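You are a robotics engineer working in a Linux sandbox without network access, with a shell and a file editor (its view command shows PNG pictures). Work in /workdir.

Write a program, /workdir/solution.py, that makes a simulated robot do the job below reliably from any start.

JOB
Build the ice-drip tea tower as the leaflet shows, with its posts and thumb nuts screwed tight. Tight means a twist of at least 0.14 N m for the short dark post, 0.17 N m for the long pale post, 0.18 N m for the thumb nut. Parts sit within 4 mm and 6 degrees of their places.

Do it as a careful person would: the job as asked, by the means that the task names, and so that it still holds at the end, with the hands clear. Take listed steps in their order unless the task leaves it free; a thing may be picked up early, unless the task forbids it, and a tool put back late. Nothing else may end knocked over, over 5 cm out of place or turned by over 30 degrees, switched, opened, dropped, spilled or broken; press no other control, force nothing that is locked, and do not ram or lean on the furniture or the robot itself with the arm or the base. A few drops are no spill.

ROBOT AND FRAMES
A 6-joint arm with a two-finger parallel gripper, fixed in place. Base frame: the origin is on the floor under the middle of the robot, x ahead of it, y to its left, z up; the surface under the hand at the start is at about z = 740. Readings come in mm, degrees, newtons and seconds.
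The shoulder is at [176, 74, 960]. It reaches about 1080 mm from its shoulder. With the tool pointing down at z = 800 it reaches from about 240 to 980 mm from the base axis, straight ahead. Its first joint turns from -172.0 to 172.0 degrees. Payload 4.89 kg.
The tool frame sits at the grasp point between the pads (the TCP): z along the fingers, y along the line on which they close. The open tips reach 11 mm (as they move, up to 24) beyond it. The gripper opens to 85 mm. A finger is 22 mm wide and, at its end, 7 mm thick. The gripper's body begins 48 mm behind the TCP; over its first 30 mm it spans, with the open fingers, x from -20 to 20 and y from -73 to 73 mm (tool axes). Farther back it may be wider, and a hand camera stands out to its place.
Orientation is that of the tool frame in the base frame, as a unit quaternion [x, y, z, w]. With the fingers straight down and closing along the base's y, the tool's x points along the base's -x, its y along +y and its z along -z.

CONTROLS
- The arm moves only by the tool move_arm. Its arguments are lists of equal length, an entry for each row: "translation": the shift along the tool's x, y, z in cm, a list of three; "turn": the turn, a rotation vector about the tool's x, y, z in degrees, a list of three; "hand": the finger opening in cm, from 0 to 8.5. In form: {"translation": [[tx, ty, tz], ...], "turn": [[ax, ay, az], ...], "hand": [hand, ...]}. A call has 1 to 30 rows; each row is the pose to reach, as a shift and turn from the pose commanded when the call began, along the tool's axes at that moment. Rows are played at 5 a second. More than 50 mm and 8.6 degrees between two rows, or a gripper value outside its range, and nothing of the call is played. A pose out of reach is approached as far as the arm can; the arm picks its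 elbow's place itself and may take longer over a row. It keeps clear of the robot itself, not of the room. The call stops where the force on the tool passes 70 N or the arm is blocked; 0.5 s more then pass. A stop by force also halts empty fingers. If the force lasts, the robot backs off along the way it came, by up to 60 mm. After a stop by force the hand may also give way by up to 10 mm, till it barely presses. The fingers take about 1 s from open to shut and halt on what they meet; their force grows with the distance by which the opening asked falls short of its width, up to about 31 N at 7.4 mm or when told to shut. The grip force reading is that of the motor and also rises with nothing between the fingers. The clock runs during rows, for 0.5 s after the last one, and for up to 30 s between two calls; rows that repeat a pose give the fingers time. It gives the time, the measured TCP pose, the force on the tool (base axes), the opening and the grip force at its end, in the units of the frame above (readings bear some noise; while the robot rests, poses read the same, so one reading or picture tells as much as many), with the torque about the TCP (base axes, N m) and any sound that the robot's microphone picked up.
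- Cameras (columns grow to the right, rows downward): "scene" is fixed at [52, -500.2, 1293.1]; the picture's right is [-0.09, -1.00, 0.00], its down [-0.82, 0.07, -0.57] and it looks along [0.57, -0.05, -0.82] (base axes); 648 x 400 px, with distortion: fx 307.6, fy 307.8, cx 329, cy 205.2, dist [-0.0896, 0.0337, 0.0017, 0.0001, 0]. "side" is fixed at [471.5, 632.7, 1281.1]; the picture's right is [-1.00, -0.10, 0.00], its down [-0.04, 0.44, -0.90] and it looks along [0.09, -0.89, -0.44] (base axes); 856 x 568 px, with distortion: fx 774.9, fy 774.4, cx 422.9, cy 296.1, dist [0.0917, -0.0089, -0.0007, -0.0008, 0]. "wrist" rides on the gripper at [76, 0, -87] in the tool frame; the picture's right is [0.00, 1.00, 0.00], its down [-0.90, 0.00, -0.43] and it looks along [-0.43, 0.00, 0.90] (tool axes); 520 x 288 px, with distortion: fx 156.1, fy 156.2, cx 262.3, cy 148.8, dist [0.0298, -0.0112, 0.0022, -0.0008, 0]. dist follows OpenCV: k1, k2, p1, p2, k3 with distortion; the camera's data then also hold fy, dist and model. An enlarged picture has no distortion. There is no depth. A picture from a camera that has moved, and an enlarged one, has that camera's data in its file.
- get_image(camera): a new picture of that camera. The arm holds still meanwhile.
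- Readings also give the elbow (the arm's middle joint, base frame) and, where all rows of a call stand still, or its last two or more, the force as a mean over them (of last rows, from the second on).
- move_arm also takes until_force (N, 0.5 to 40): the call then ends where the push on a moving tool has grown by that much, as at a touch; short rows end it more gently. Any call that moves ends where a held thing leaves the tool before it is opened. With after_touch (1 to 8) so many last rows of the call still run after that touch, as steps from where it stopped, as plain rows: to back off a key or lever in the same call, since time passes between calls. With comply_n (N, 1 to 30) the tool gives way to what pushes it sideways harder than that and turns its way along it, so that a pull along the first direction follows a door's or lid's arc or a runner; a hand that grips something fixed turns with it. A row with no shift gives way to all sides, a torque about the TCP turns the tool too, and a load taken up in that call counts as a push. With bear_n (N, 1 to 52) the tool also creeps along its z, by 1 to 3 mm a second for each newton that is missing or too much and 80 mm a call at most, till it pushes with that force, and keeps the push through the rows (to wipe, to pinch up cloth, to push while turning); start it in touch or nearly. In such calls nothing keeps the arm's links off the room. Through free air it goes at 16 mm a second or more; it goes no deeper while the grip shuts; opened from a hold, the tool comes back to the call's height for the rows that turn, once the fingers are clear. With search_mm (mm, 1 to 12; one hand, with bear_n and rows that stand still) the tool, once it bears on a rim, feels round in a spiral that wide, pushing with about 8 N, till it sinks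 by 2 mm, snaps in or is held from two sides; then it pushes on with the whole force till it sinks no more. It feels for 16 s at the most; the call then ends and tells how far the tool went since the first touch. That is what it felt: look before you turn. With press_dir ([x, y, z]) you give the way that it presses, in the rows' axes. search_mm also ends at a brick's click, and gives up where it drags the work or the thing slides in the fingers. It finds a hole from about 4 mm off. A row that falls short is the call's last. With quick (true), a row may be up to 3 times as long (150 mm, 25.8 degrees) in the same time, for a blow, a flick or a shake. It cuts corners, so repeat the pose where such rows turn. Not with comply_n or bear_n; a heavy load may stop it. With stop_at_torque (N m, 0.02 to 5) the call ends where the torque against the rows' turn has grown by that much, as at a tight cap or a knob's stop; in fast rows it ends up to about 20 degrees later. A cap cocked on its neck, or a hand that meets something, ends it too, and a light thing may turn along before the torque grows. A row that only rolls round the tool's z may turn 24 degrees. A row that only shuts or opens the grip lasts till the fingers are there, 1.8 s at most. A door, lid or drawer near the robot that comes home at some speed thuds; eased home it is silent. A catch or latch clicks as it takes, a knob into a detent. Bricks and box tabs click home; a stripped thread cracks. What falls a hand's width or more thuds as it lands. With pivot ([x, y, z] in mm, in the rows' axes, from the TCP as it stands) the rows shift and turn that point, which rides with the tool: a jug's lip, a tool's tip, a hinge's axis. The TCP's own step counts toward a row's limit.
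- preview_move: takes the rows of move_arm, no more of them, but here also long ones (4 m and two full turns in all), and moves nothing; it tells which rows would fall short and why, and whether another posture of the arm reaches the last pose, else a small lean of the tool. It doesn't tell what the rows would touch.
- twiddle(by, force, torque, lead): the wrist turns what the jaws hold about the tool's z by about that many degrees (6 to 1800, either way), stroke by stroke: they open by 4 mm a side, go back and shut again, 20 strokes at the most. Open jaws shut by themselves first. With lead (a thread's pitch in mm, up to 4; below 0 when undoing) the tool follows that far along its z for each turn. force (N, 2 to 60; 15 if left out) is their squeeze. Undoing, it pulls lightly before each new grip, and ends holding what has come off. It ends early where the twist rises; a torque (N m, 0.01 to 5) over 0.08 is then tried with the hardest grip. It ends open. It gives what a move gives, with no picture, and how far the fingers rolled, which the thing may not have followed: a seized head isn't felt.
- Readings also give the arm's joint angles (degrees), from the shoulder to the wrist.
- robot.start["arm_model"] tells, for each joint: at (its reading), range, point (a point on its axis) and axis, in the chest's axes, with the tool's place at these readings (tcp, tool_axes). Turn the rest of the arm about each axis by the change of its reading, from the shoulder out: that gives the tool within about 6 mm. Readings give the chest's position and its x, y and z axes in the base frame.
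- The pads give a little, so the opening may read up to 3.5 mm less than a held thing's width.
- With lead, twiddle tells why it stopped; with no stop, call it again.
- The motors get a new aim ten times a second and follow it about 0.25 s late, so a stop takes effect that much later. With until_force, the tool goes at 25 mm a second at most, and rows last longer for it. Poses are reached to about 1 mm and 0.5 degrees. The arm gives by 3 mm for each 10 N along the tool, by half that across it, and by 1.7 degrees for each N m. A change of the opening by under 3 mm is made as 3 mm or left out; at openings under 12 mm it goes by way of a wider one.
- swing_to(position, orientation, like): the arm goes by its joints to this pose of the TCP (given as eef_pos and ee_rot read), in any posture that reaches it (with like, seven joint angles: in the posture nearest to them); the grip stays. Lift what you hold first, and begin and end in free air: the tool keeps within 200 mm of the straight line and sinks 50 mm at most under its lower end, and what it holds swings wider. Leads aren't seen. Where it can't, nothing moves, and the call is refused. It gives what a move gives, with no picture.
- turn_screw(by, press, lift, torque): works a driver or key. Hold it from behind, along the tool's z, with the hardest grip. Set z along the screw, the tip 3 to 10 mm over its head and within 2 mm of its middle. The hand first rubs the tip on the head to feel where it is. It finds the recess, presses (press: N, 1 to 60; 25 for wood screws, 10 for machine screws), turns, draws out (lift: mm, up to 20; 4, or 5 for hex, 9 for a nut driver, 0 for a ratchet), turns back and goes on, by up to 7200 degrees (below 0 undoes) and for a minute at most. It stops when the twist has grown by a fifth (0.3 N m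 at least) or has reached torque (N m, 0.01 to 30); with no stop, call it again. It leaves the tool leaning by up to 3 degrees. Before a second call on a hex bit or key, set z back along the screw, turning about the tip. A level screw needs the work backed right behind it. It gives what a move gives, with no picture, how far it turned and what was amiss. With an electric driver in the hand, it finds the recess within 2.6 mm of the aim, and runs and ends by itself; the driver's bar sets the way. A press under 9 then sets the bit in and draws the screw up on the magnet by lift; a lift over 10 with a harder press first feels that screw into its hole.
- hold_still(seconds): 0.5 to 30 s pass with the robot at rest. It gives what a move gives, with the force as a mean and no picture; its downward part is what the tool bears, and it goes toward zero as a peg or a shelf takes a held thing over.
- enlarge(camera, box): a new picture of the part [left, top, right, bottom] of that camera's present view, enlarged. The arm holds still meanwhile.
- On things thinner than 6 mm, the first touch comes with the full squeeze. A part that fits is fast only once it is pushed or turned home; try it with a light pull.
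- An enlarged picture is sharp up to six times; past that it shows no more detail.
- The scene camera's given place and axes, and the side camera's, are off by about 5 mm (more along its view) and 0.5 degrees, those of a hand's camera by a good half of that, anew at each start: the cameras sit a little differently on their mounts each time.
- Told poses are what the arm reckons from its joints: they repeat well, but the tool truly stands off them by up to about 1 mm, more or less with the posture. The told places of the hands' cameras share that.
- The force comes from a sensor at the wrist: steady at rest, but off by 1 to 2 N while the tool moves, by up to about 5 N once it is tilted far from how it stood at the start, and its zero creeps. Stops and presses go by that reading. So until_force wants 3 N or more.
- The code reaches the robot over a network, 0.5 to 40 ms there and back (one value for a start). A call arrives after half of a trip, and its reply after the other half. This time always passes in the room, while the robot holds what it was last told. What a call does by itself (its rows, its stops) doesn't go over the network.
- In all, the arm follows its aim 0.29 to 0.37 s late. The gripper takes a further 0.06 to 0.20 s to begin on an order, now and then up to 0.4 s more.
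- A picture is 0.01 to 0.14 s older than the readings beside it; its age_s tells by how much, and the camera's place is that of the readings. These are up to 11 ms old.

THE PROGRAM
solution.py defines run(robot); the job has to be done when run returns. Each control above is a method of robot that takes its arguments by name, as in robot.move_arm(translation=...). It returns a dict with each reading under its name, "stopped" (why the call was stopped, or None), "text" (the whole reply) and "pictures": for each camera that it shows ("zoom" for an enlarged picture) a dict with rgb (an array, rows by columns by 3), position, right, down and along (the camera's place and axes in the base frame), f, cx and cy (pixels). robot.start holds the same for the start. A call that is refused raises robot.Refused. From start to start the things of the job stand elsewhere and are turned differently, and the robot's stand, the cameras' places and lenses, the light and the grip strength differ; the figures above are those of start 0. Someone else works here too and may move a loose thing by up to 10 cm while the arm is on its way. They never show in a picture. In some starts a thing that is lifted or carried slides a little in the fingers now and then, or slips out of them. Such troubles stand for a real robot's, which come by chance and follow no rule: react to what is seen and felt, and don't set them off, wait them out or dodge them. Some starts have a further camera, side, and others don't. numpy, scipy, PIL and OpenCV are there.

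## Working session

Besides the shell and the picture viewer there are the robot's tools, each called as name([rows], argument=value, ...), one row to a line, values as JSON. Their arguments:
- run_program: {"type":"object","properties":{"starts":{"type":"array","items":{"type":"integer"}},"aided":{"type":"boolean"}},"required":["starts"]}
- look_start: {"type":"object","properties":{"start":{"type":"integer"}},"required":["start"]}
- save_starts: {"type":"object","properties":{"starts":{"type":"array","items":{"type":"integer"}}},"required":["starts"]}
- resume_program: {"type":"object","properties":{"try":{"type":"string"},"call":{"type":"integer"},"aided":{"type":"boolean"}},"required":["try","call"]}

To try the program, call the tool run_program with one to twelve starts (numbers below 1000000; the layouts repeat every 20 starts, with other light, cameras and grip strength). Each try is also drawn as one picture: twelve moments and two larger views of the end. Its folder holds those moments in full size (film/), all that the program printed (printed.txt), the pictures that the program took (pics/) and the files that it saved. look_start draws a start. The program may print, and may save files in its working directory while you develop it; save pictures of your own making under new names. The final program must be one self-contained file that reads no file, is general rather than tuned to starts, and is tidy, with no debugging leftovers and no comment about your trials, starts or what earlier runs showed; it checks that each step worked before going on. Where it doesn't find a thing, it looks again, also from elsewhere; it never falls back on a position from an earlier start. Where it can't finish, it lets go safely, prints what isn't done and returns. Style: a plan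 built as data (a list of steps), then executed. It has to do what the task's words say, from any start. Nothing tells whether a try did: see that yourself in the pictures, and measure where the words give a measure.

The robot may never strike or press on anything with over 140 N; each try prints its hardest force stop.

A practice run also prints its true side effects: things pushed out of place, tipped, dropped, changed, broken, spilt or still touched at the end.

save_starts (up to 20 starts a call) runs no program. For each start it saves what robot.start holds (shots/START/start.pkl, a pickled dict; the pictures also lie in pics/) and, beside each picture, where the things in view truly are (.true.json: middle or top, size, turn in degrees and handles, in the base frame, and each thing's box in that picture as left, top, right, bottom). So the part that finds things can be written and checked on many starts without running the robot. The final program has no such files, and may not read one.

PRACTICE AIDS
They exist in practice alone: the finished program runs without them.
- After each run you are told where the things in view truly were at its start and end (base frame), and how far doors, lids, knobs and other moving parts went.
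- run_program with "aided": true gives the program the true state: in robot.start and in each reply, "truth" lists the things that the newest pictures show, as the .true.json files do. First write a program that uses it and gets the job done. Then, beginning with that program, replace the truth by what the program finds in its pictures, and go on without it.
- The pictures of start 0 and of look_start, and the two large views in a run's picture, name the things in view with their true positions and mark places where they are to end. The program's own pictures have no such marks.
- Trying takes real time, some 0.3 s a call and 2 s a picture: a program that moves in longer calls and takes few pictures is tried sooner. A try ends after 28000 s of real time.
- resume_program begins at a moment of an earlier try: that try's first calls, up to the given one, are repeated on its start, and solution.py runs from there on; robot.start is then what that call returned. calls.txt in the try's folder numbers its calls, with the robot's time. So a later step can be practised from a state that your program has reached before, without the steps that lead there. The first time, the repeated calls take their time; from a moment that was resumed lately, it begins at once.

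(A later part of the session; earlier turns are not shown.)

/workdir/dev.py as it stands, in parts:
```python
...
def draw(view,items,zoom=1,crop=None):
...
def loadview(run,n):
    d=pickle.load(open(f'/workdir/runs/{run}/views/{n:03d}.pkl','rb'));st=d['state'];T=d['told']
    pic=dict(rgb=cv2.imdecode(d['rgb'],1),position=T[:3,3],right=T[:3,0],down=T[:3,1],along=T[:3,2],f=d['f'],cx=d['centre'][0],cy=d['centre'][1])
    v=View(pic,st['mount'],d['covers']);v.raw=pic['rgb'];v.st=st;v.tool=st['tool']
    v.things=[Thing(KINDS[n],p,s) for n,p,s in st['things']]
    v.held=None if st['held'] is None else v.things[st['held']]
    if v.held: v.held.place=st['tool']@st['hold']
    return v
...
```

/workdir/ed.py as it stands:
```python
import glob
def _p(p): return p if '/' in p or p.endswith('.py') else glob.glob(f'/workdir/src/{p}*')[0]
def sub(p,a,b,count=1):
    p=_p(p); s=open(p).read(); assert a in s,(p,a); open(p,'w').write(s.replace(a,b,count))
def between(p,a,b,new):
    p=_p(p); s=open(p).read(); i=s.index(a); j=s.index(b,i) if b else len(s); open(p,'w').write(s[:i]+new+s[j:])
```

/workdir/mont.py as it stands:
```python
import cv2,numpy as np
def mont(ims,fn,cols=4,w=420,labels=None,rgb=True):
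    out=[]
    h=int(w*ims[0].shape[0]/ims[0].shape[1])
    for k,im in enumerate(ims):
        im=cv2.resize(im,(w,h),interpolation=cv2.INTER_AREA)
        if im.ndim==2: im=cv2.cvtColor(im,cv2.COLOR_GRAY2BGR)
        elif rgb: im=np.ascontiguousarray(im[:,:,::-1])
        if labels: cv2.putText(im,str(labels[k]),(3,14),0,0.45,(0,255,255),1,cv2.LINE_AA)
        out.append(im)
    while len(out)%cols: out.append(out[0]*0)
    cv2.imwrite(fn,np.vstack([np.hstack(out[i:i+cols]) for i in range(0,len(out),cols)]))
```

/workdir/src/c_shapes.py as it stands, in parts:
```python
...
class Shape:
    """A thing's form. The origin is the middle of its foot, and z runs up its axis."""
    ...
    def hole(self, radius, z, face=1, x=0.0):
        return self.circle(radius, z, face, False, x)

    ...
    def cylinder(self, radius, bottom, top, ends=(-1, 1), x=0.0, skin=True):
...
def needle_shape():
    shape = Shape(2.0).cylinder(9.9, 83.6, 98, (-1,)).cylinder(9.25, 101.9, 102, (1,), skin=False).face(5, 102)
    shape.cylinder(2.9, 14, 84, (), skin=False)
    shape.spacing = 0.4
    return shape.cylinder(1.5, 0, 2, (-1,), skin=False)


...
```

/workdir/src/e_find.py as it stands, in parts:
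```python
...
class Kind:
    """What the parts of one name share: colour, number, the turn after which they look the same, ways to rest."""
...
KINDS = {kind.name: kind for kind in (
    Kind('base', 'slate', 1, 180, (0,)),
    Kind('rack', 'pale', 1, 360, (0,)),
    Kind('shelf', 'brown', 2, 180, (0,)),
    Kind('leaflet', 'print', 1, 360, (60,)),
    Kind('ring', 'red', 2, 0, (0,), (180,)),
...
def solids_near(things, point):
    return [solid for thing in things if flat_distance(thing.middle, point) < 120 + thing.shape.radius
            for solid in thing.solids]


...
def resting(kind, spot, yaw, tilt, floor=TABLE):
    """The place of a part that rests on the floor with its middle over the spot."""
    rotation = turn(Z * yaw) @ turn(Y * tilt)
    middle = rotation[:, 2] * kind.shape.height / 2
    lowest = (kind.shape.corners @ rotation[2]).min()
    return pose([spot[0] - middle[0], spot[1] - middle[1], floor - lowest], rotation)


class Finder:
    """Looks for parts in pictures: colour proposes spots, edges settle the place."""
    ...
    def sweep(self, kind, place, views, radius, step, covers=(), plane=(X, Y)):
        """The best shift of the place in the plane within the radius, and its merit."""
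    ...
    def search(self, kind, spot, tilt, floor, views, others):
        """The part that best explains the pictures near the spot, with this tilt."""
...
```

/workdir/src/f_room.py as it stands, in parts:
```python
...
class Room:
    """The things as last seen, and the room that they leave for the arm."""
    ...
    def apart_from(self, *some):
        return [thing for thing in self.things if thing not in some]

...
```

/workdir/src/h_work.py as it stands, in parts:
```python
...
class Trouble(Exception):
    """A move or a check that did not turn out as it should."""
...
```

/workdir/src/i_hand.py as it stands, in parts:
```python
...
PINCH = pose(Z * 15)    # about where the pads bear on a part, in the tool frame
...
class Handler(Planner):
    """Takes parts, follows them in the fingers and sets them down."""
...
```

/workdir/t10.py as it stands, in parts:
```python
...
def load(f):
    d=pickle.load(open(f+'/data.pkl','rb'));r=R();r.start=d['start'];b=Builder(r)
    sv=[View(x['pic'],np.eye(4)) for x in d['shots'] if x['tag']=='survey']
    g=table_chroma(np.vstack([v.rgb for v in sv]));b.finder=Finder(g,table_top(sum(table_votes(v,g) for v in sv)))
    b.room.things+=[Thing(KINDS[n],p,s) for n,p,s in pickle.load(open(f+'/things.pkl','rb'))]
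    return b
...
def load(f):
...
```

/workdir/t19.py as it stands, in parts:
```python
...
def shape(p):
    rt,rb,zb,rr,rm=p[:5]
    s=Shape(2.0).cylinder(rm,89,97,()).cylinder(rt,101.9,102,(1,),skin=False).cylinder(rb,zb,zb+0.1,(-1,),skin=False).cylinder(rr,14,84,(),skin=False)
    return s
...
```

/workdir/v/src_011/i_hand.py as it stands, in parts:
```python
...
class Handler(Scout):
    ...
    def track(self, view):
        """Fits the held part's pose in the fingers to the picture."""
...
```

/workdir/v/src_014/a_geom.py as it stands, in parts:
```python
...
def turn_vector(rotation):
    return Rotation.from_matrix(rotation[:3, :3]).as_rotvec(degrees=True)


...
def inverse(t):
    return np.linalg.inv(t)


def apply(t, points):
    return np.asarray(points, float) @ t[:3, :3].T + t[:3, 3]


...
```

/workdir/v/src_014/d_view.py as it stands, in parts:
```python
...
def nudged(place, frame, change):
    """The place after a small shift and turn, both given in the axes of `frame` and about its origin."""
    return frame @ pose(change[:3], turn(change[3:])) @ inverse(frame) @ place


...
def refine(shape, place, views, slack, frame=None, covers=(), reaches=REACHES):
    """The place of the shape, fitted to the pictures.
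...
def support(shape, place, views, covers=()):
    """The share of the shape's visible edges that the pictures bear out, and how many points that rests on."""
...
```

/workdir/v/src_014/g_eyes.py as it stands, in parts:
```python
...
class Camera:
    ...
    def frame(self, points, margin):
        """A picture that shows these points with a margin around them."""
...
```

View /workdir/v/a.png

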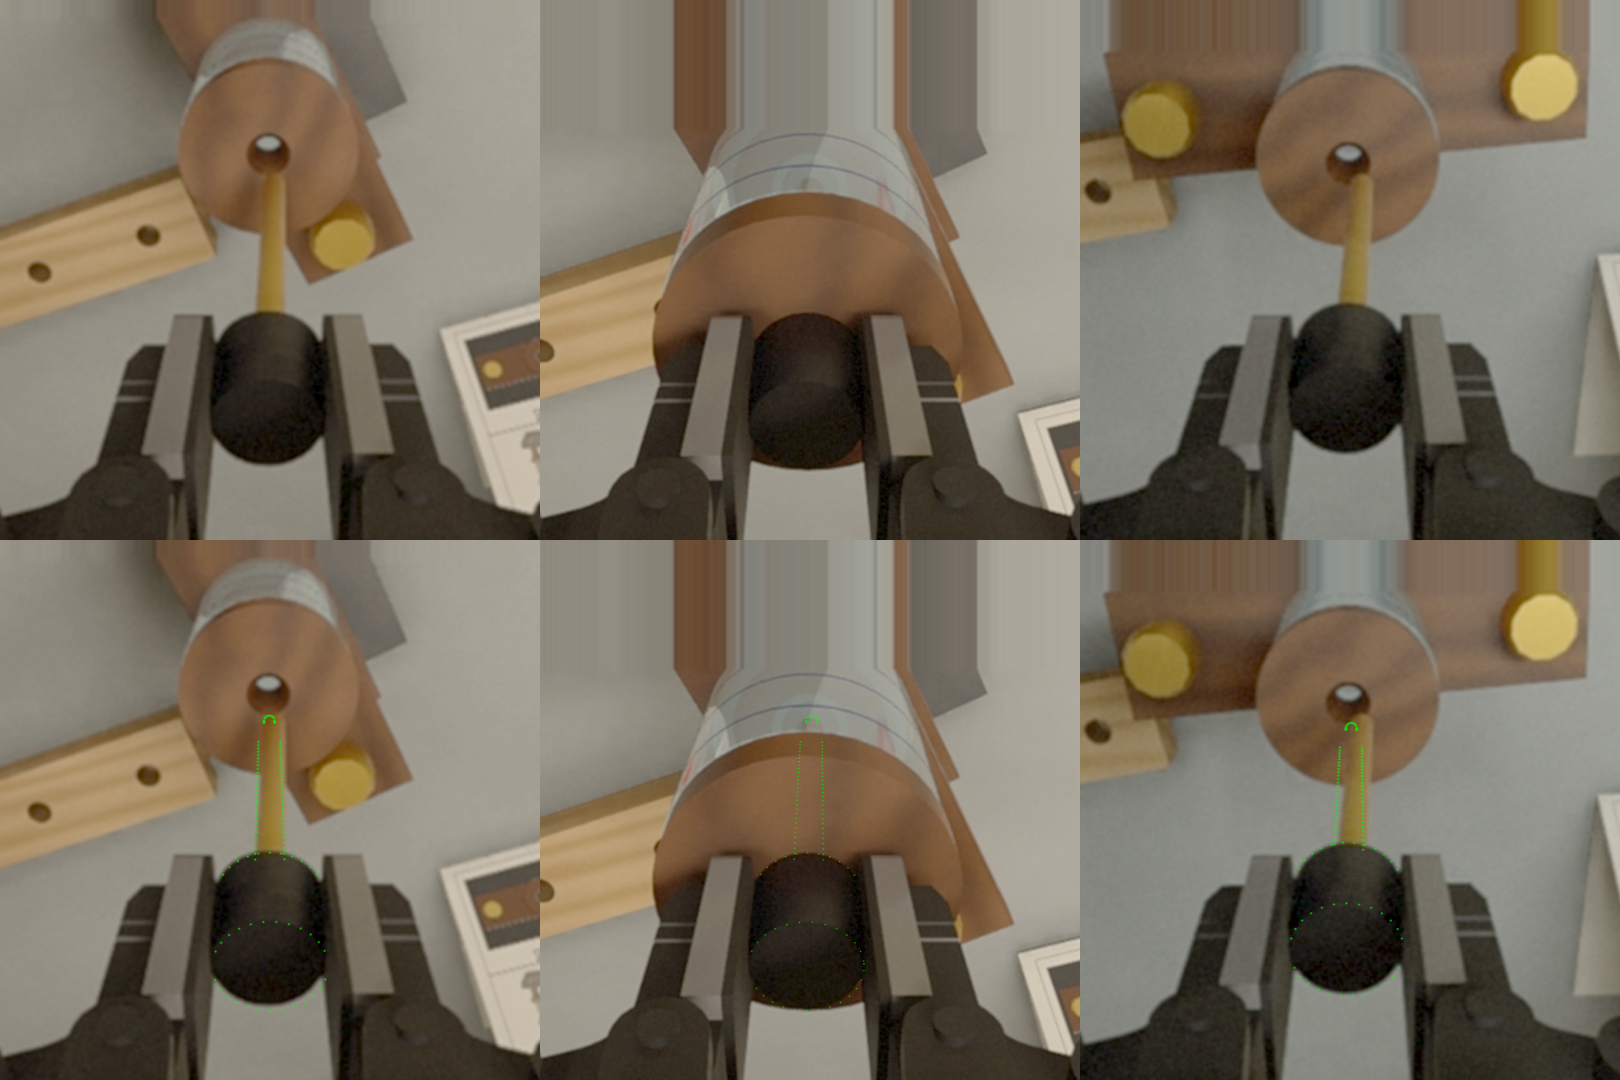

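```bash
cd /workdir && python3 - <<'P'
from ed import *
between('i_hand','    def watch_load','    def lower','''    def follow_load(self, view):
        """Fits the held part to the picture, where it may have slid or swung in the fingers."""
        tool, part = self.arm.tool, self.held
        part.place, pinch = tool @ self.hold, tool @ PINCH
        covers = solids_near(self.room.apart_from(part), part.middle)

        def fitted(place, slack):
            place = refine(part.shape, place, [view], [0.3, 0.3, slack, 0.7, slack / 2, 0], pinch, covers)
            change = inverse(pinch) @ place @ inverse(part.place) @ pinch
            doubt = np.abs(np.r_[change[:3, 3], turn_vector(change)]) @ [0.03, 0.03, 0.008, 0.008, 0.016, 0]
            return support(part.shape, place, [view], covers)[0] - doubt, place

        tips = [Y * swing for swing in range(-9, 10, 3)] + [X * lean for lean in (-4, -2, 2, 4)]
        starts = [self.finder.sweep(part.kind, nudged(part.place, pinch, [0, 0, 0, *tip]), [view], 11, 1.0, covers,
                                    (tool[:3, 0] * 0.3, tool[:3, 2])) for tip in tips]
        starts.sort(key=lambda start: -start[1])
        fits = [fitted(part.place, 0.4)] + [fitted(place, 3) for place, _ in starts[:4]]
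        score, place = max(fits, key=lambda fit: fit[0] + 0.03 * (fit is fits[0]))
        if score > 0.3:
            part.place, self.hold = place, inverse(tool) @ place

    def watch_load(self, points=(), margin=15):
        """Takes a picture of the held part and the points, and updates how the part is held."""
        if not self.arm.gripping:
            raise Trouble(f'the {self.held.name} slipped out of the fingers')
        view = self.camera.frame(np.vstack([apply(self.arm.tool @ self.hold, self.held.shape.corners), *points]), margin)
        self.follow_load(view)
        return view

''')
P
cat > t33.py <<'P'
from dev import *
import re,types
from multiprocessing import Pool
cv2.setNumThreads(1)
def tracked(run):
    return [int(m[1]) for l in open(f'runs/{run}/log.txt') if (m:=re.search(r'track view(\d+)',l))]
def one(a):
    run,n=a
    v=loadview(run,n);part=v.held
    if part is None: return None
    h=types.SimpleNamespace(arm=types.SimpleNamespace(tool=v.tool),held=part,hold=v.st['hold'],room=Room(None),finder=Finder(v.st['grey'],np.ones((5,5),bool)))
    h.room.things=v.things;t0=time.process_time()
    c=[t for t in v.st['truth'] or () if t['name'].endswith(part.name) and np.linalg.norm(t['centre']-part.middle)<25]
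    if not c: return None
    e0=c[0]['centre']-part.middle;p0=part.place.copy()
    Handler.follow_load(h,v);dt=time.process_time()-t0
    covers=solids_near(h.room.apart_from(part),part.middle);p1=part.place.copy();tilt=part.tilt;e1=c[0]['centre']-part.middle
    rng=np.random.default_rng(n);errs=[]
    for k in range(2):
        d=[rng.uniform(-1,1),0,rng.uniform(-8,0),0,rng.uniform(-5,5),0]
        h.hold=nudged(inverse(v.tool)@p1,PINCH,d);Handler.follow_load(h,v)
        errs.append((np.linalg.norm((part.place-p1)[:2,3]),abs((part.place-p1)[2,3]),d[2],d[4]))
    return run,n,part.name,support(part.shape,p0,[v],covers)[0],support(part.shape,p1,[v],covers)[0],e0,e1,dt,tilt,c[0]['tilt'],errs,p1[2,3]
if __name__=='__main__':
    runs=[os.path.basename(d) for d in sorted(glob.glob('runs/01[45]_*'))]
    jobs=[(r,n) for r in runs for n in tracked(r)]
    with Pool(2) as P: R=[r for r in P.map(one,jobs,4) if r]
    pickle.dump(R,open('v/track.pkl','wb'))
    print(len(R),np.mean([r[7] for r in R]))
P
cat > t34.py <<'P'
from dev import *
R=pickle.load(open('v/track.pkl','rb'))
for run,n,name,s0,s1,e0,e1,dt,tilt,tt,errs,z in R:
    if np.linalg.norm(e1)>2.2 or abs(tilt-tt)>1.7: print(run[4:],n,name,f's {s0:.2f}->{s1:.2f}',e0.round(1),e1.round(1),f'tilt {tilt:.1f} ({tt})')
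for name in KINDS:
    E=np.array([e for r in R if r[2]==name for e in r[10]])
    if len(E): print(name,len(E),'xy err med/90/max',np.percentile(E[:,0],[50,90,100]),'z',np.percentile(E[:,1],[50,90,100]),'true rms',np.sqrt(np.mean([r[6]**2 for r in R if r[2]==name],0)),'sup',np.percentile([r[4] for r in R if r[2]==name],[0,50]))
P
OMP_NUM_THREADS=1 OPENBLAS_NUM_THREADS=1 timeout 570 python3 t33.py && python3 t34.py
```

```text
418 0.15358806907416278
start44 32 dark post s 0.73->0.80 [ 1.7 -0.3  1.2] [ 1.7 -0.2  1.6] tilt 0.3 (0)
start47 29 dark post s 0.61->0.79 [2.  0.9 0.8] [2.4 0.9 0.9] tilt 0.3 (0)
start47 42 dark post s 0.39->0.89 [-0.5  0.7  1.1] [-1.4  1.6  1.2] tilt 0.2 (0)
start47 156 needle s 0.30->0.59 [0.9 1.7 0.3] [-0.3  1.3  0.2] tilt 1.2 (3)
start53 149 needle s 0.24->0.57 [ 1.2  2.2 -0.2] [0.3 1.5 0.2] tilt 1.2 (3)
start53 150 needle s 0.29->0.53 [-0.6  0.1 -0. ] [ 0.3 -1.5 -1.7] tilt 1.8 (1)
start39 36 dark post s 0.60->0.61 [ 0.1 -1.4 -3.8] [ 0.2 -1.6 -3.7] tilt 0.3 (1)
start39 169 needle s 0.58->0.71 [-0.7  0.5  0.3] [-1.7  1.7  2.1] tilt 0.2 (0)
start50 86 pale post s 0.63->0.74 [-0.1  0.5 -2.9] [-0.8  1.8  1.4] tilt 0.6 (0)
shelf 100 xy err med/90/max [0.09 0.28 0.79] z [0.12 0.44 1.16] true rms [0.57 0.65 0.3 ] sup [0.75 0.84]
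ring 92 xy err med/90/max [0.49 1.1  1.95] z [0.5  1.   1.51] true rms [0.51 0.58 0.42] sup [0.75 0.84]
plate 48 xy err med/90/max [0.39 0.82 1.21] z [0.42 0.9  1.25] true rms [0.49 0.7  0.31] sup [0.74 0.8 ]
dark post 200 xy err med/90/max [0.23 0.58 2.43] z [0.48 1.28 3.17] true rms [0.77 0.68 0.77] sup [0.61 0.77]
lid 40 xy err med/90/max [0.41 0.72 1.03] z [0.43 0.81 1.07] true rms [0.62 0.64 0.38] sup [0.76 0.83]
pale post 72 xy err med/90/max [0.25 0.62 2.01] z [0.73 1.61 2.87] true rms [0.67 0.74 0.57] sup [0.7  0.79]
nut 50 xy err med/90/max [0.16 0.65 0.86] z [0.22 0.85 1.08] true rms [0.62 0.54 0.36] sup [0.78 0.84]
beaker 54 xy err med/90/max [0.42 1.09 1.77] z [0.11 0.47 0.68] true rms [0.57 0.75 0.63] sup [0.67 0.76]
ice funnel 40 xy err med/90/max [0.12 0.37 0.76] z [0.07 0.15 0.22] true rms [0.56 0.56 0.54] sup [0.68 0.73]
basket 48 xy err med/90/max [0.43 0.86 1.29] z [0.28 0.75 1.21] true rms [0.53 0.73 0.31] sup [0.6  0.76]
leaf funnel 52 xy err med/90/max [0.19 0.73 3.46] z [0.1  0.3  1.12] true rms [0.56 0.84 0.5 ] sup [0.73 0.8 ]
needle 40 xy err med/90/max [1.63 4.29 9.75] z [0.98 2.39 3.03] true rms [0.61 0.93 0.77] sup [0.47 0.59]
```

```bash
cd /workdir && python3 - <<'P'
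from dev import *
import re
ims=[];L=[]
R=pickle.load(open('v/track.pkl','rb'))
ns=[(r[0],r[1],r[9]) for r in R if r[2]=='needle'][::2][:10]
for run,n,tt in ns:
    v=loadview(run,n);v.rgb=(255*(v.raw/255.)**0.55).astype(np.float32)/1.3
    ims+= [draw(v,[],8,(apply(v.held.place,Z*8),16))];L.append(f'{run[9:]} {n} t{tt}')
mont(ims,'v/a.png',cols=5,w=320,labels=L)
P
```

```text
(no output)
```

View /workdir/v/a.png

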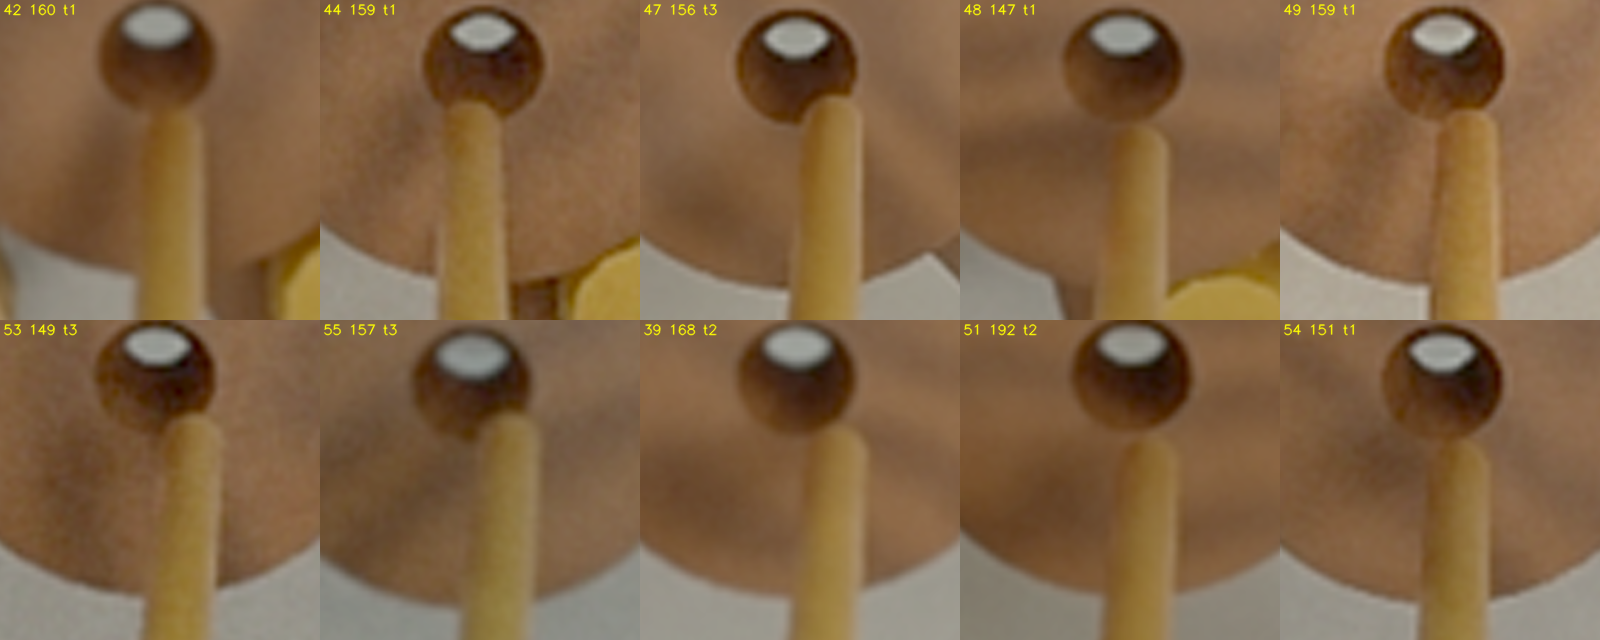

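```bash
cd /workdir && python3 - <<'P'
from ed import *
sub('c_shapes',"""    shape.cylinder(2.9, 14, 84, (), skin=False)
    shape.spacing = 0.4
    return shape.cylinder(1.5, 0, 2, (-1,), skin=False)""","""    shape.cylinder(3, 4, 84, (), skin=False)
    shape.spacing = 0.6
    return shape.cylinder(2.5, 0, 1, (-1,), skin=False)""")
between('i_hand','        tips = [Y * swing','        score, place = max(fits','''        changes = [[0, 0, slide, 0, swing, 0] for slide in (0, 3, 6, 9) for swing in (0, -4, 4, -8, 8)]
        changes += [[0, 0, 0, lean, 0, 0] for lean in (-3, 3)]
        fits = [fitted(part.place, 0.4)] + [fitted(nudged(part.place, pinch, change), 2) for change in changes]
''')
P
OMP_NUM_THREADS=1 OPENBLAS_NUM_THREADS=1 timeout 570 python3 t33.py && python3 t34.py
```

```text
418 0.2725630186866026
start44 32 dark post s 0.73->0.80 [ 1.7 -0.3  1.2] [ 1.7 -0.2  1.6] tilt 0.3 (0)
start47 29 dark post s 0.61->0.79 [2.  0.9 0.8] [2.4 0.9 0.9] tilt 0.3 (0)
start47 42 dark post s 0.39->0.89 [-0.5  0.7  1.1] [-1.4  1.6  1.2] tilt 0.2 (0)
start47 157 needle s 0.51->0.73 [ 0.2  0.6 -0.1] [ 1.4 -1.9 -0.2] tilt 3.7 (1)
start53 150 needle s 0.29->0.50 [-0.6  0.1 -0. ] [-2.   3.4 -0.6] tilt 4.6 (1)
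shelf 100 xy err med/90/max [0.11 0.29 0.42] z [0.11 0.45 0.74] true rms [0.57 0.64 0.31] sup [0.75 0.84]
ring 92 xy err med/90/max [0.48 1.04 1.52] z [0.48 0.98 1.36] true rms [0.51 0.58 0.42] sup [0.75 0.84]
plate 48 xy err med/90/max [0.41 0.83 1.21] z [0.43 0.88 1.25] true rms [0.49 0.7  0.31] sup [0.74 0.8 ]
dark post 200 xy err med/90/max [0.15 0.51 2.43] z [0.29 0.77 2.53] true rms [0.74 0.67 0.63] sup [0.63 0.78]
lid 40 xy err med/90/max [0.37 0.69 0.85] z [0.38 0.68 0.85] true rms [0.62 0.64 0.38] sup [0.76 0.83]
pale post 72 xy err med/90/max [0.16 0.42 1.42] z [0.37 1.13 1.41] true rms [0.66 0.68 0.49] sup [0.73 0.79]
nut 50 xy err med/90/max [0.29 0.68 0.91] z [0.34 0.89 1.08] true rms [0.62 0.54 0.36] sup [0.78 0.84]
beaker 54 xy err med/90/max [0.42 1.21 1.51] z [0.17 0.46 0.63] true rms [0.57 0.75 0.63] sup [0.67 0.76]
ice funnel 40 xy err med/90/max [0.17 0.41 0.76] z [0.11 0.17 0.22] true rms [0.56 0.56 0.54] sup [0.68 0.73]
basket 48 xy err med/90/max [0.34 1.01 1.19] z [0.24 0.65 0.89] true rms [0.53 0.73 0.31] sup [0.6  0.76]
leaf funnel 52 xy err med/90/max [0.24 0.56 2.77] z [0.12 0.3  0.98] true rms [0.58 0.85 0.45] sup [0.75 0.8 ]
needle 40 xy err med/90/max [1.28 4.91 9.65] z [0.44 1.33 3.03] true rms [0.76 1.14 0.45] sup [0.5  0.64]
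```

```bash
cd /workdir && python3 - <<'P'
from dev import *
R=pickle.load(open('v/track.pkl','rb'))
for run,n,name,s0,s1,e0,e1,dt,tilt,tt,errs,z in R:
    if name=='needle' and z>1000: print(run[4:],n,f's {s0:.2f}->{s1:.2f}',e0.round(1),e1.round(1),f'tilt {tilt:.1f} ({tt})',np.round(errs,1).tolist())
P
```

```text
start42 160 s 0.51->0.63 [0.4 1.3 0.3] [-0.1  1.   0.6] tilt 1.1 (1) [[0.5, 0.6, -3.3, -1.4], [0.4, 0.4, -2.9, -1.4]]
start44 159 s 0.56->0.73 [-0.5  0.4  0. ] [0.  0.5 0.4] tilt 0.4 (1) [[0.2, 0.4, -3.4, -1.4], [0.1, 0.7, -0.1, -1.2]]
start47 156 s 0.30->0.68 [0.9 1.7 0.3] [-0.5  1.2  0.3] tilt 1.9 (3) [[1.2, 1.3, -8.0, -4.0], [1.4, 0.8, -6.0, 2.6]]
start48 147 s 0.47->0.59 [ 0.1 -0.5  0.6] [-1.1 -0.3  0.9] tilt 1.6 (1) [[3.2, 1.7, -1.7, 1.3], [2.9, 1.1, -1.8, -2.2]]
start49 159 s 0.26->0.70 [ 0.   1.  -0.6] [-0.9 -0.2 -0.1] tilt 1.5 (1) [[0.3, 0.1, -3.4, -1.4], [1.7, 0.4, -0.1, -1.2]]
start53 149 s 0.26->0.64 [ 1.2  2.2 -0.2] [0.1 1.2 0.7] tilt 2.3 (3) [[4.6, 1.0, -5.9, -2.8], [4.2, 0.3, -4.3, -3.0]]
start55 157 s 0.33->0.64 [0.2 2.5 0.2] [-0.6  1.3  0.7] tilt 2.3 (3) [[0.3, 0.9, -1.1, -1.1], [0.2, 0.4, -5.4, 4.0]]
start39 168 s 0.27->0.63 [0.8 1.5 0.2] [-0.6  0.4  0.5] tilt 2.1 (2) [[0.2, 0.0, -7.7, 3.2], [0.2, 0.3, -3.2, -1.5]]
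start51 192 s 0.32->0.59 [0.9 1.9 0.1] [0.  0.8 0.4] tilt 2.0 (2) [[9.6, 0.4, -3.2, -4.9], [0.8, 1.3, -0.3, 1.5]]
start54 151 s 0.47->0.69 [ 0.1  1.3 -0.4] [-0.7  0.9 -0.2] tilt 1.1 (1) [[1.0, 0.1, -5.1, 2.1], [0.8, 0.2, -4.2, -0.2]]
```

```bash
cd /workdir && grep -H "locate " runs/015_*/log.txt | grep -v "dark post" | cut -c6-200
```

```text
015_start39/log.txt:[  73.1 c49 p23]     locate ice funnel (view22,view23) <ice funnel [  45. -533.  786.] tilt0 s0.48> TRUE d[-0. -0.  0.] tilt0
015_start43/log.txt:[  73.9 c47 p22]     locate ice funnel (view21,view22) <ice funnel [ 408.3 -389.7  786. ] tilt0 s0.50> TRUE d[0.7 0.7 0. ] tilt0
015_start46/log.txt:[  61.4 c39 p18]     locate ice funnel (view17,view18) <ice funnel [ 418.5 -898.4  786. ] tilt0 s0.58> TRUE d[ 0.5 -0.6  0. ] tilt0
015_start46/log.txt:[ 442.8 c169 p56]      locate beaker (view55,view56) <beaker [ 153.2 -795.   773. ] tilt0 s0.56> TRUE d[ 0.8 -1.   0. ] tilt0
015_start46/log.txt:[ 479.9 c193 p63]      locate beaker (view62,view63) <beaker [ 175.4 -704.7  768. ] tilt90 s0.41> TRUE d[ 0.6 -1.3  0. ] tilt90
015_start46/log.txt:[ 609.4 c276 p88]      locate pale post (view87,view88) <pale post [ 686.7 -151.9  796.5] tilt0 s0.65> 
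015_start46/log.txt:[1040.2 c423 p132]      locate plate (view131,view132) <plate [ 422.6 -568.6  748. ] tilt0 s0.78> TRUE d[ 0.4 -0.4  0. ] tilt0
015_start46/log.txt:[1340.4 c519 p161]      locate nut (view160,view161) <nut [ 514.5 -383.1  748.5] tilt0 s0.77> 
015_start46/log.txt:[1394.6 c555 p172]      locate nut (view171,view172) <nut [ 493.7 -315.1  748.5] tilt180 s0.88> 
015_start46/log.txt:[1417.5 c567 p176]      locate nut (view175,view176) <nut [ 493.9 -315.   748.5] tilt180 s0.87> 
015_start46/log.txt:[1440.2 c579 p180]      locate nut (view179,view180) <nut [ 493.8 -314.8  748.5] tilt180 s0.89> 
015_start50/log.txt:[  59.5 c40 p19]     locate ice funnel (view18,view19) <ice funnel [ 646.8 -525.   786. ] tilt0 s0.47> TRUE d[ 0.2 -0.   0. ] tilt0
015_start50/log.txt:[ 556.1 c224 p76]      locate pale post (view75,view76) <pale post [626.6 -45.5 752.5] tilt90 s0.71> TRUE d[ 0.4  0.5 -0.5] tilt90
015_start50/log.txt:[ 843.5 c342 p111]      locate basket (view110,view111) <basket [ 374.8 -614.4  759.6] tilt172 s0.64> TRUE d[-0.8 -0.6 -1.6] tilt180
015_start50/log.txt:[ 871.0 c355 p115]      locate basket (view114,view115) <basket [ 374.4 -614.2  759.6] tilt172 s0.64> TRUE d[-0.4 -0.8 -1.6] tilt180
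015_start50/log.txt:[ 894.0 c368 p119]      locate basket (view118,view119) <basket [ 374.8 -615.   760.2] tilt174 s0.70> TRUE d[-0.8 -0.  -2.2] tilt180
015_start50/log.txt:[ 916.7 c381 p123]      locate basket (view122,view123) <basket [ 374.8 -614.9  760.2] tilt174 s0.73> TRUE d[-0.8 -0.1 -2.2] tilt180
015_start51/log.txt:[ 472.6 c204 p65]      locate shelf (view64,view65) <shelf [ 850.  -196.1  757.9] tilt4 s0.81> TRUE d[-0.   1.1 -0.9] tilt0
015_start51/log.txt:[ 533.2 c245 p79]      locate pale post (view78,view79) <pale post [715.9  76.7 796.5] tilt0 s0.63> 
015_start51/log.txt:[ 702.2 c296 p94]      locate pale post (view93,view94) <pale post [ 653.1 -211.3  796.5] tilt0 s0.67> TRUE d[-0.1  0.3  0.5] tilt0
015_start51/log.txt:[ 902.5 c370 p116]      locate leaf funnel (view115,view116) <leaf funnel [ 413.4 -447.6  776. ] tilt0 s0.81> TRUE d[0.6 0.6 0. ] tilt0
015_start51/log.txt:[1457.9 c541 p167]      locate ring (view166,view167) <ring [ 589.6 -269.8  749. ] tilt0 s0.86> TRUE d[0.4 0.8 0. ] tilt0
015_start58/log.txt:[ 681.1 c246 p83]      locate ring (view82,view83) <ring [ 299.9 -578.9  749. ] tilt180 s0.86> TRUE d[0.1 0.9 0. ] tilt180
015_start58/log.txt:[ 847.4 c358 p118]      locate shelf (view117,view118) <shelf [ 631.6 -210.2  757. ] tilt0 s0.81> TRUE d[-0.6  0.2  0. ] tilt0
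015_start58/log.txt:[ 915.3 c404 p132]      locate nut (view131,view132) <nut [ 575.8 -151.5  748.5] tilt180 s0.87> 
015_start58/log.txt:[1157.8 c447 p144]      locate nut (view143,view144) <nut [ 576.  -151.5  748.5] tilt180 s0.86> 
015_start58/log.txt:[1180.2 c459 p148]      locate nut (view147,view148) <nut [ 575.6 -151.6  748.5] tilt180 s0.87> 
015_start58/log.txt:[1202.6 c471 p152]      locate nut (view151,view152) <nut [ 575.7 -151.5  748.5] tilt180 s0.87> 
015_start58/log.txt:[1224.8 c483 p156]      locate nut (view155,view156) <nut [ 575.8 -151.5  748.5] tilt180 s0.86> 
```

```bash
cd /workdir && cat > t35.py <<'P'
from dev import *
ims=[]
for run,n,c,r in (('015_start50',110,[374,-615,758],45),('015_start50',111,[374,-615,758],45),('015_start58',82,[300,-578,749],40),('015_start58',143,[576,-151.5,748],35),('015_start46',62,[175,-705,768],60),('015_start46',87,[686.7,-151.9,796],90)):
    v=loadview(run,n);v.rgb=(255*(v.raw/255.)**0.7).astype(np.float32)/1.3
    ims+= [draw(v,[],5,(np.array(c,float),r))]
mont(ims,'v/a.png',cols=3,w=480)
P
python3 t35.py; grep -n "c2[67][0-9] \|c28[0-9] " runs/015_start46/log.txt | cut -c1-200 | head -40
```

```text
230:[ 584.0 c260 p84]     confirm view84 True <pale post [ 684.5 -140.8  796.5] tilt0 s0.82> moved [-0.3  0.3  0. ] -0.1 
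231:[ 586.4 c262 p84]     . move 1 hand 16.0    [ 685.7 -141.2  826.3] F [ 0.3 -1.2 -1.5] op 24.8 30.6 
232:[ 586.4 c262 p84]  < take True 
233:[ 587.7 c263 p84]  > insert first pale post
234:[ 589.2 c264 p84]     . move 10 hand 16.0  stopped in row 4: the held thing left the tool  [ 662.8 -217.5  961.6] F [ 1.1 -0.7 -1. ] op 15.9 0.0 
235:[ 589.2 c264 p84]   !! TROUBLE the arm was stopped (stopped in row 4: the held thing left the tool; the commanded pose is now the measured one)
236:[ 589.2 c264 p84] > recover first pale post
237:[ 590.5 c265 p84]    . move 1 hand 27.9    [ 662.7 -217.5  961.6] F [ 0.9 -0.2 -1. ] op 28.1 0.0 
238:[ 600.3 c271 p86]    tower (view85,view86) True base moved [-0.  -0.3] 0.06 TRUE d[ 0.1 -0.1  0.5] tilt0
239:[ 600.3 c271 p86]  > find_again <pale post [ 662.  -216.7  796.6] tilt0 s0.82> ()
240:[ 601.5 c272 p86]   > look_for <<run_path>.Kind object at 0x7fbe9a5ac650> [ 662.01 -216.69  796.58] (T[ 662.3 -216.6  740.1]) 170
241:[ 609.4 c276 p88]      locate pale post (view87,view88) <pale post [ 686.7 -151.9  796.5] tilt0 s0.65> 
242:[ 609.4 c276 p88]   < look_for True 
243:[ 609.4 c276 p88] > put first pale post
244:[ 609.4 c276 p88]  > choose first pale post
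245:[ 609.4 c276 p88]  < choose (<grasp pale post yaw326 lean0 skew0 open45 along0>,None) 
246:[ 609.4 c276 p88]  > take <grasp pale post yaw326 lean0 skew0 open45 along0>
247:[ 612.5 c278 p89]     confirm view89 True <pale post [ 686.5 -152.1  796.5] tilt0 s0.80> moved [-0.2 -0.1  0. ] 0.2 
248:[ 613.5 c280 p90]     confirm view90 True <pale post [ 686.6 -151.8  796.5] tilt0 s0.79> moved [0.2 0.2 0. ] -0.0 
249:[ 616.9 c281 p90]     . move 13 hand 45.0 {'until_force': 5}   [ 686.  -151.8  825.8] F [ 1.3 -1.4 -1. ] op 44.8 0.1 
250:[ 616.9 c282 p91]     confirm view91 True <pale post [ 686.4 -152.2  796.5] tilt0 s0.80> moved [-0.2 -0.3  0. ] 0.2 
251:[ 618.4 c283 p91]     . move 1 hand 16.0    [ 686.  -151.8  825.8] F [ 1.4 -1.3 -0.9] op 24.8 30.8 
252:[ 618.4 c283 p91]  < take True 
253:[ 619.7 c284 p91]  > insert first pale post
254:[ 622.5 c286 p92]     track view92 change [ 0.1 -0.1 -0.1] [-0.1  0.2] sup 0.76 z144.1 tilt0.5 
255:[ 622.5 c286 p92]     tower (view92) True base moved [-0.2 -0.3] -0.05 TRUE d[0.3 0.3 0.5] tilt0
256:[ 626.2 c288 p92]     . move 20 hand 16.0 {'until_force': 4} stopped in row 11: TOUCH  [ 556.4 -406.6  941.6] F [ 0.9 -0.9 -1.8] op 24.8 30.7 
257:[ 626.2 c289 p93]     track view93 change [ 0.2 -0.  -0.1] [-0.   0.2] sup 0.77 z116.0 tilt0.1 
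```

View /workdir/v/a.png

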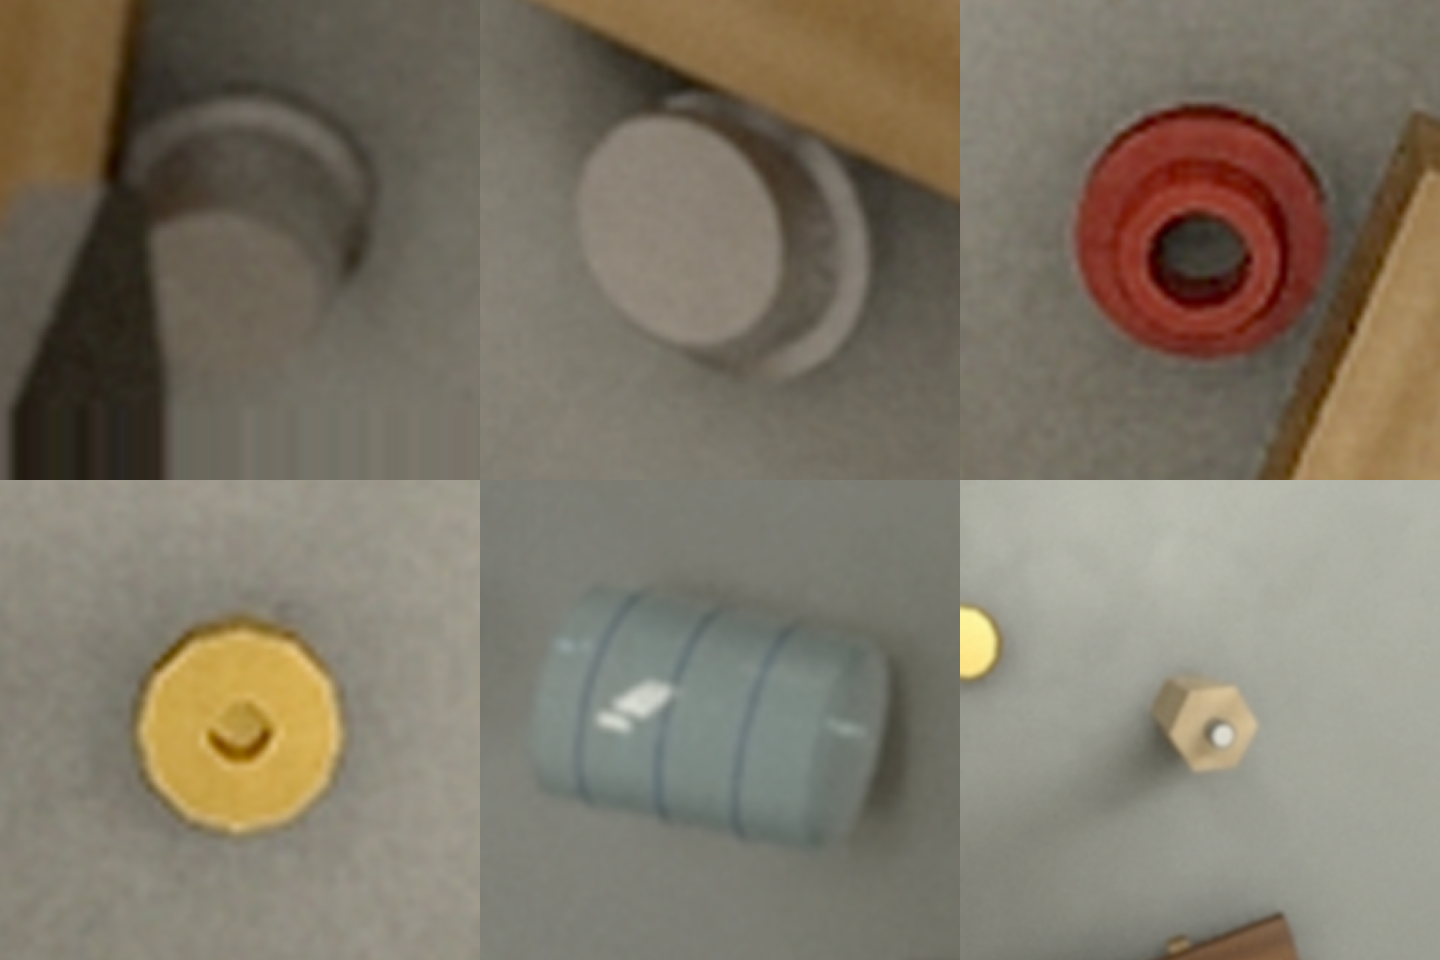

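```bash
cd /workdir && cat > t36.py <<'P'
from dev import *
vs=[loadview('015_start50',n) for n in (110,111,114,115,118,119)]
others=[t for t in vs[0].things if t.name!='basket'];cov=solids_near(others,np.array([374,-615,758.]))
for r in (16.5,17,17.5,18,18.5,19,19.5,20):
    sh=Shape().cylinder(24.5,28,36).cylinder(r,0,1,(-1,)).cylinder(19.5,12,28,())
    k=Kind('basket','grey',1,0,(0,),shape=sh)
    p=refine(sh,resting(k,(374,-615),0,180),vs,[3,3,0,0,0,0],covers=cov)
    only=Shape().hole(r,0,-1);only.height=36
    print(r,p[:3,3],support(sh,p,vs,cov),support(only,p,vs,cov))
P
python3 t36.py
```

```text
16.5 [ 373.62 -614.85  776.  ] (0.6438657284443141, 595) (0.6388161040636036, 193)
17 [ 373.61 -614.97  776.  ] (0.7078229378021764, 599) (0.8075600176523102, 197)
17.5 [ 373.63 -615.1   776.  ] (0.7427804200892977, 605) (0.8931641852847061, 203)
18 [ 373.64 -615.13  776.  ] (0.7291924315781007, 611) (0.8567719480841689, 209)
18.5 [ 373.55 -614.9   776.  ] (0.6664652214498314, 615) (0.7031669272995515, 214)
19 [ 373.54 -614.71  776.  ] (0.6007968587035405, 619) (0.5382989662801732, 220)
19.5 [ 373.59 -614.77  776.  ] (0.5510327057791155, 626) (0.39134100549272843, 225)
20 [ 373.62 -614.87  776.  ] (0.5147669678338131, 633) (0.2924422114623121, 231)
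```

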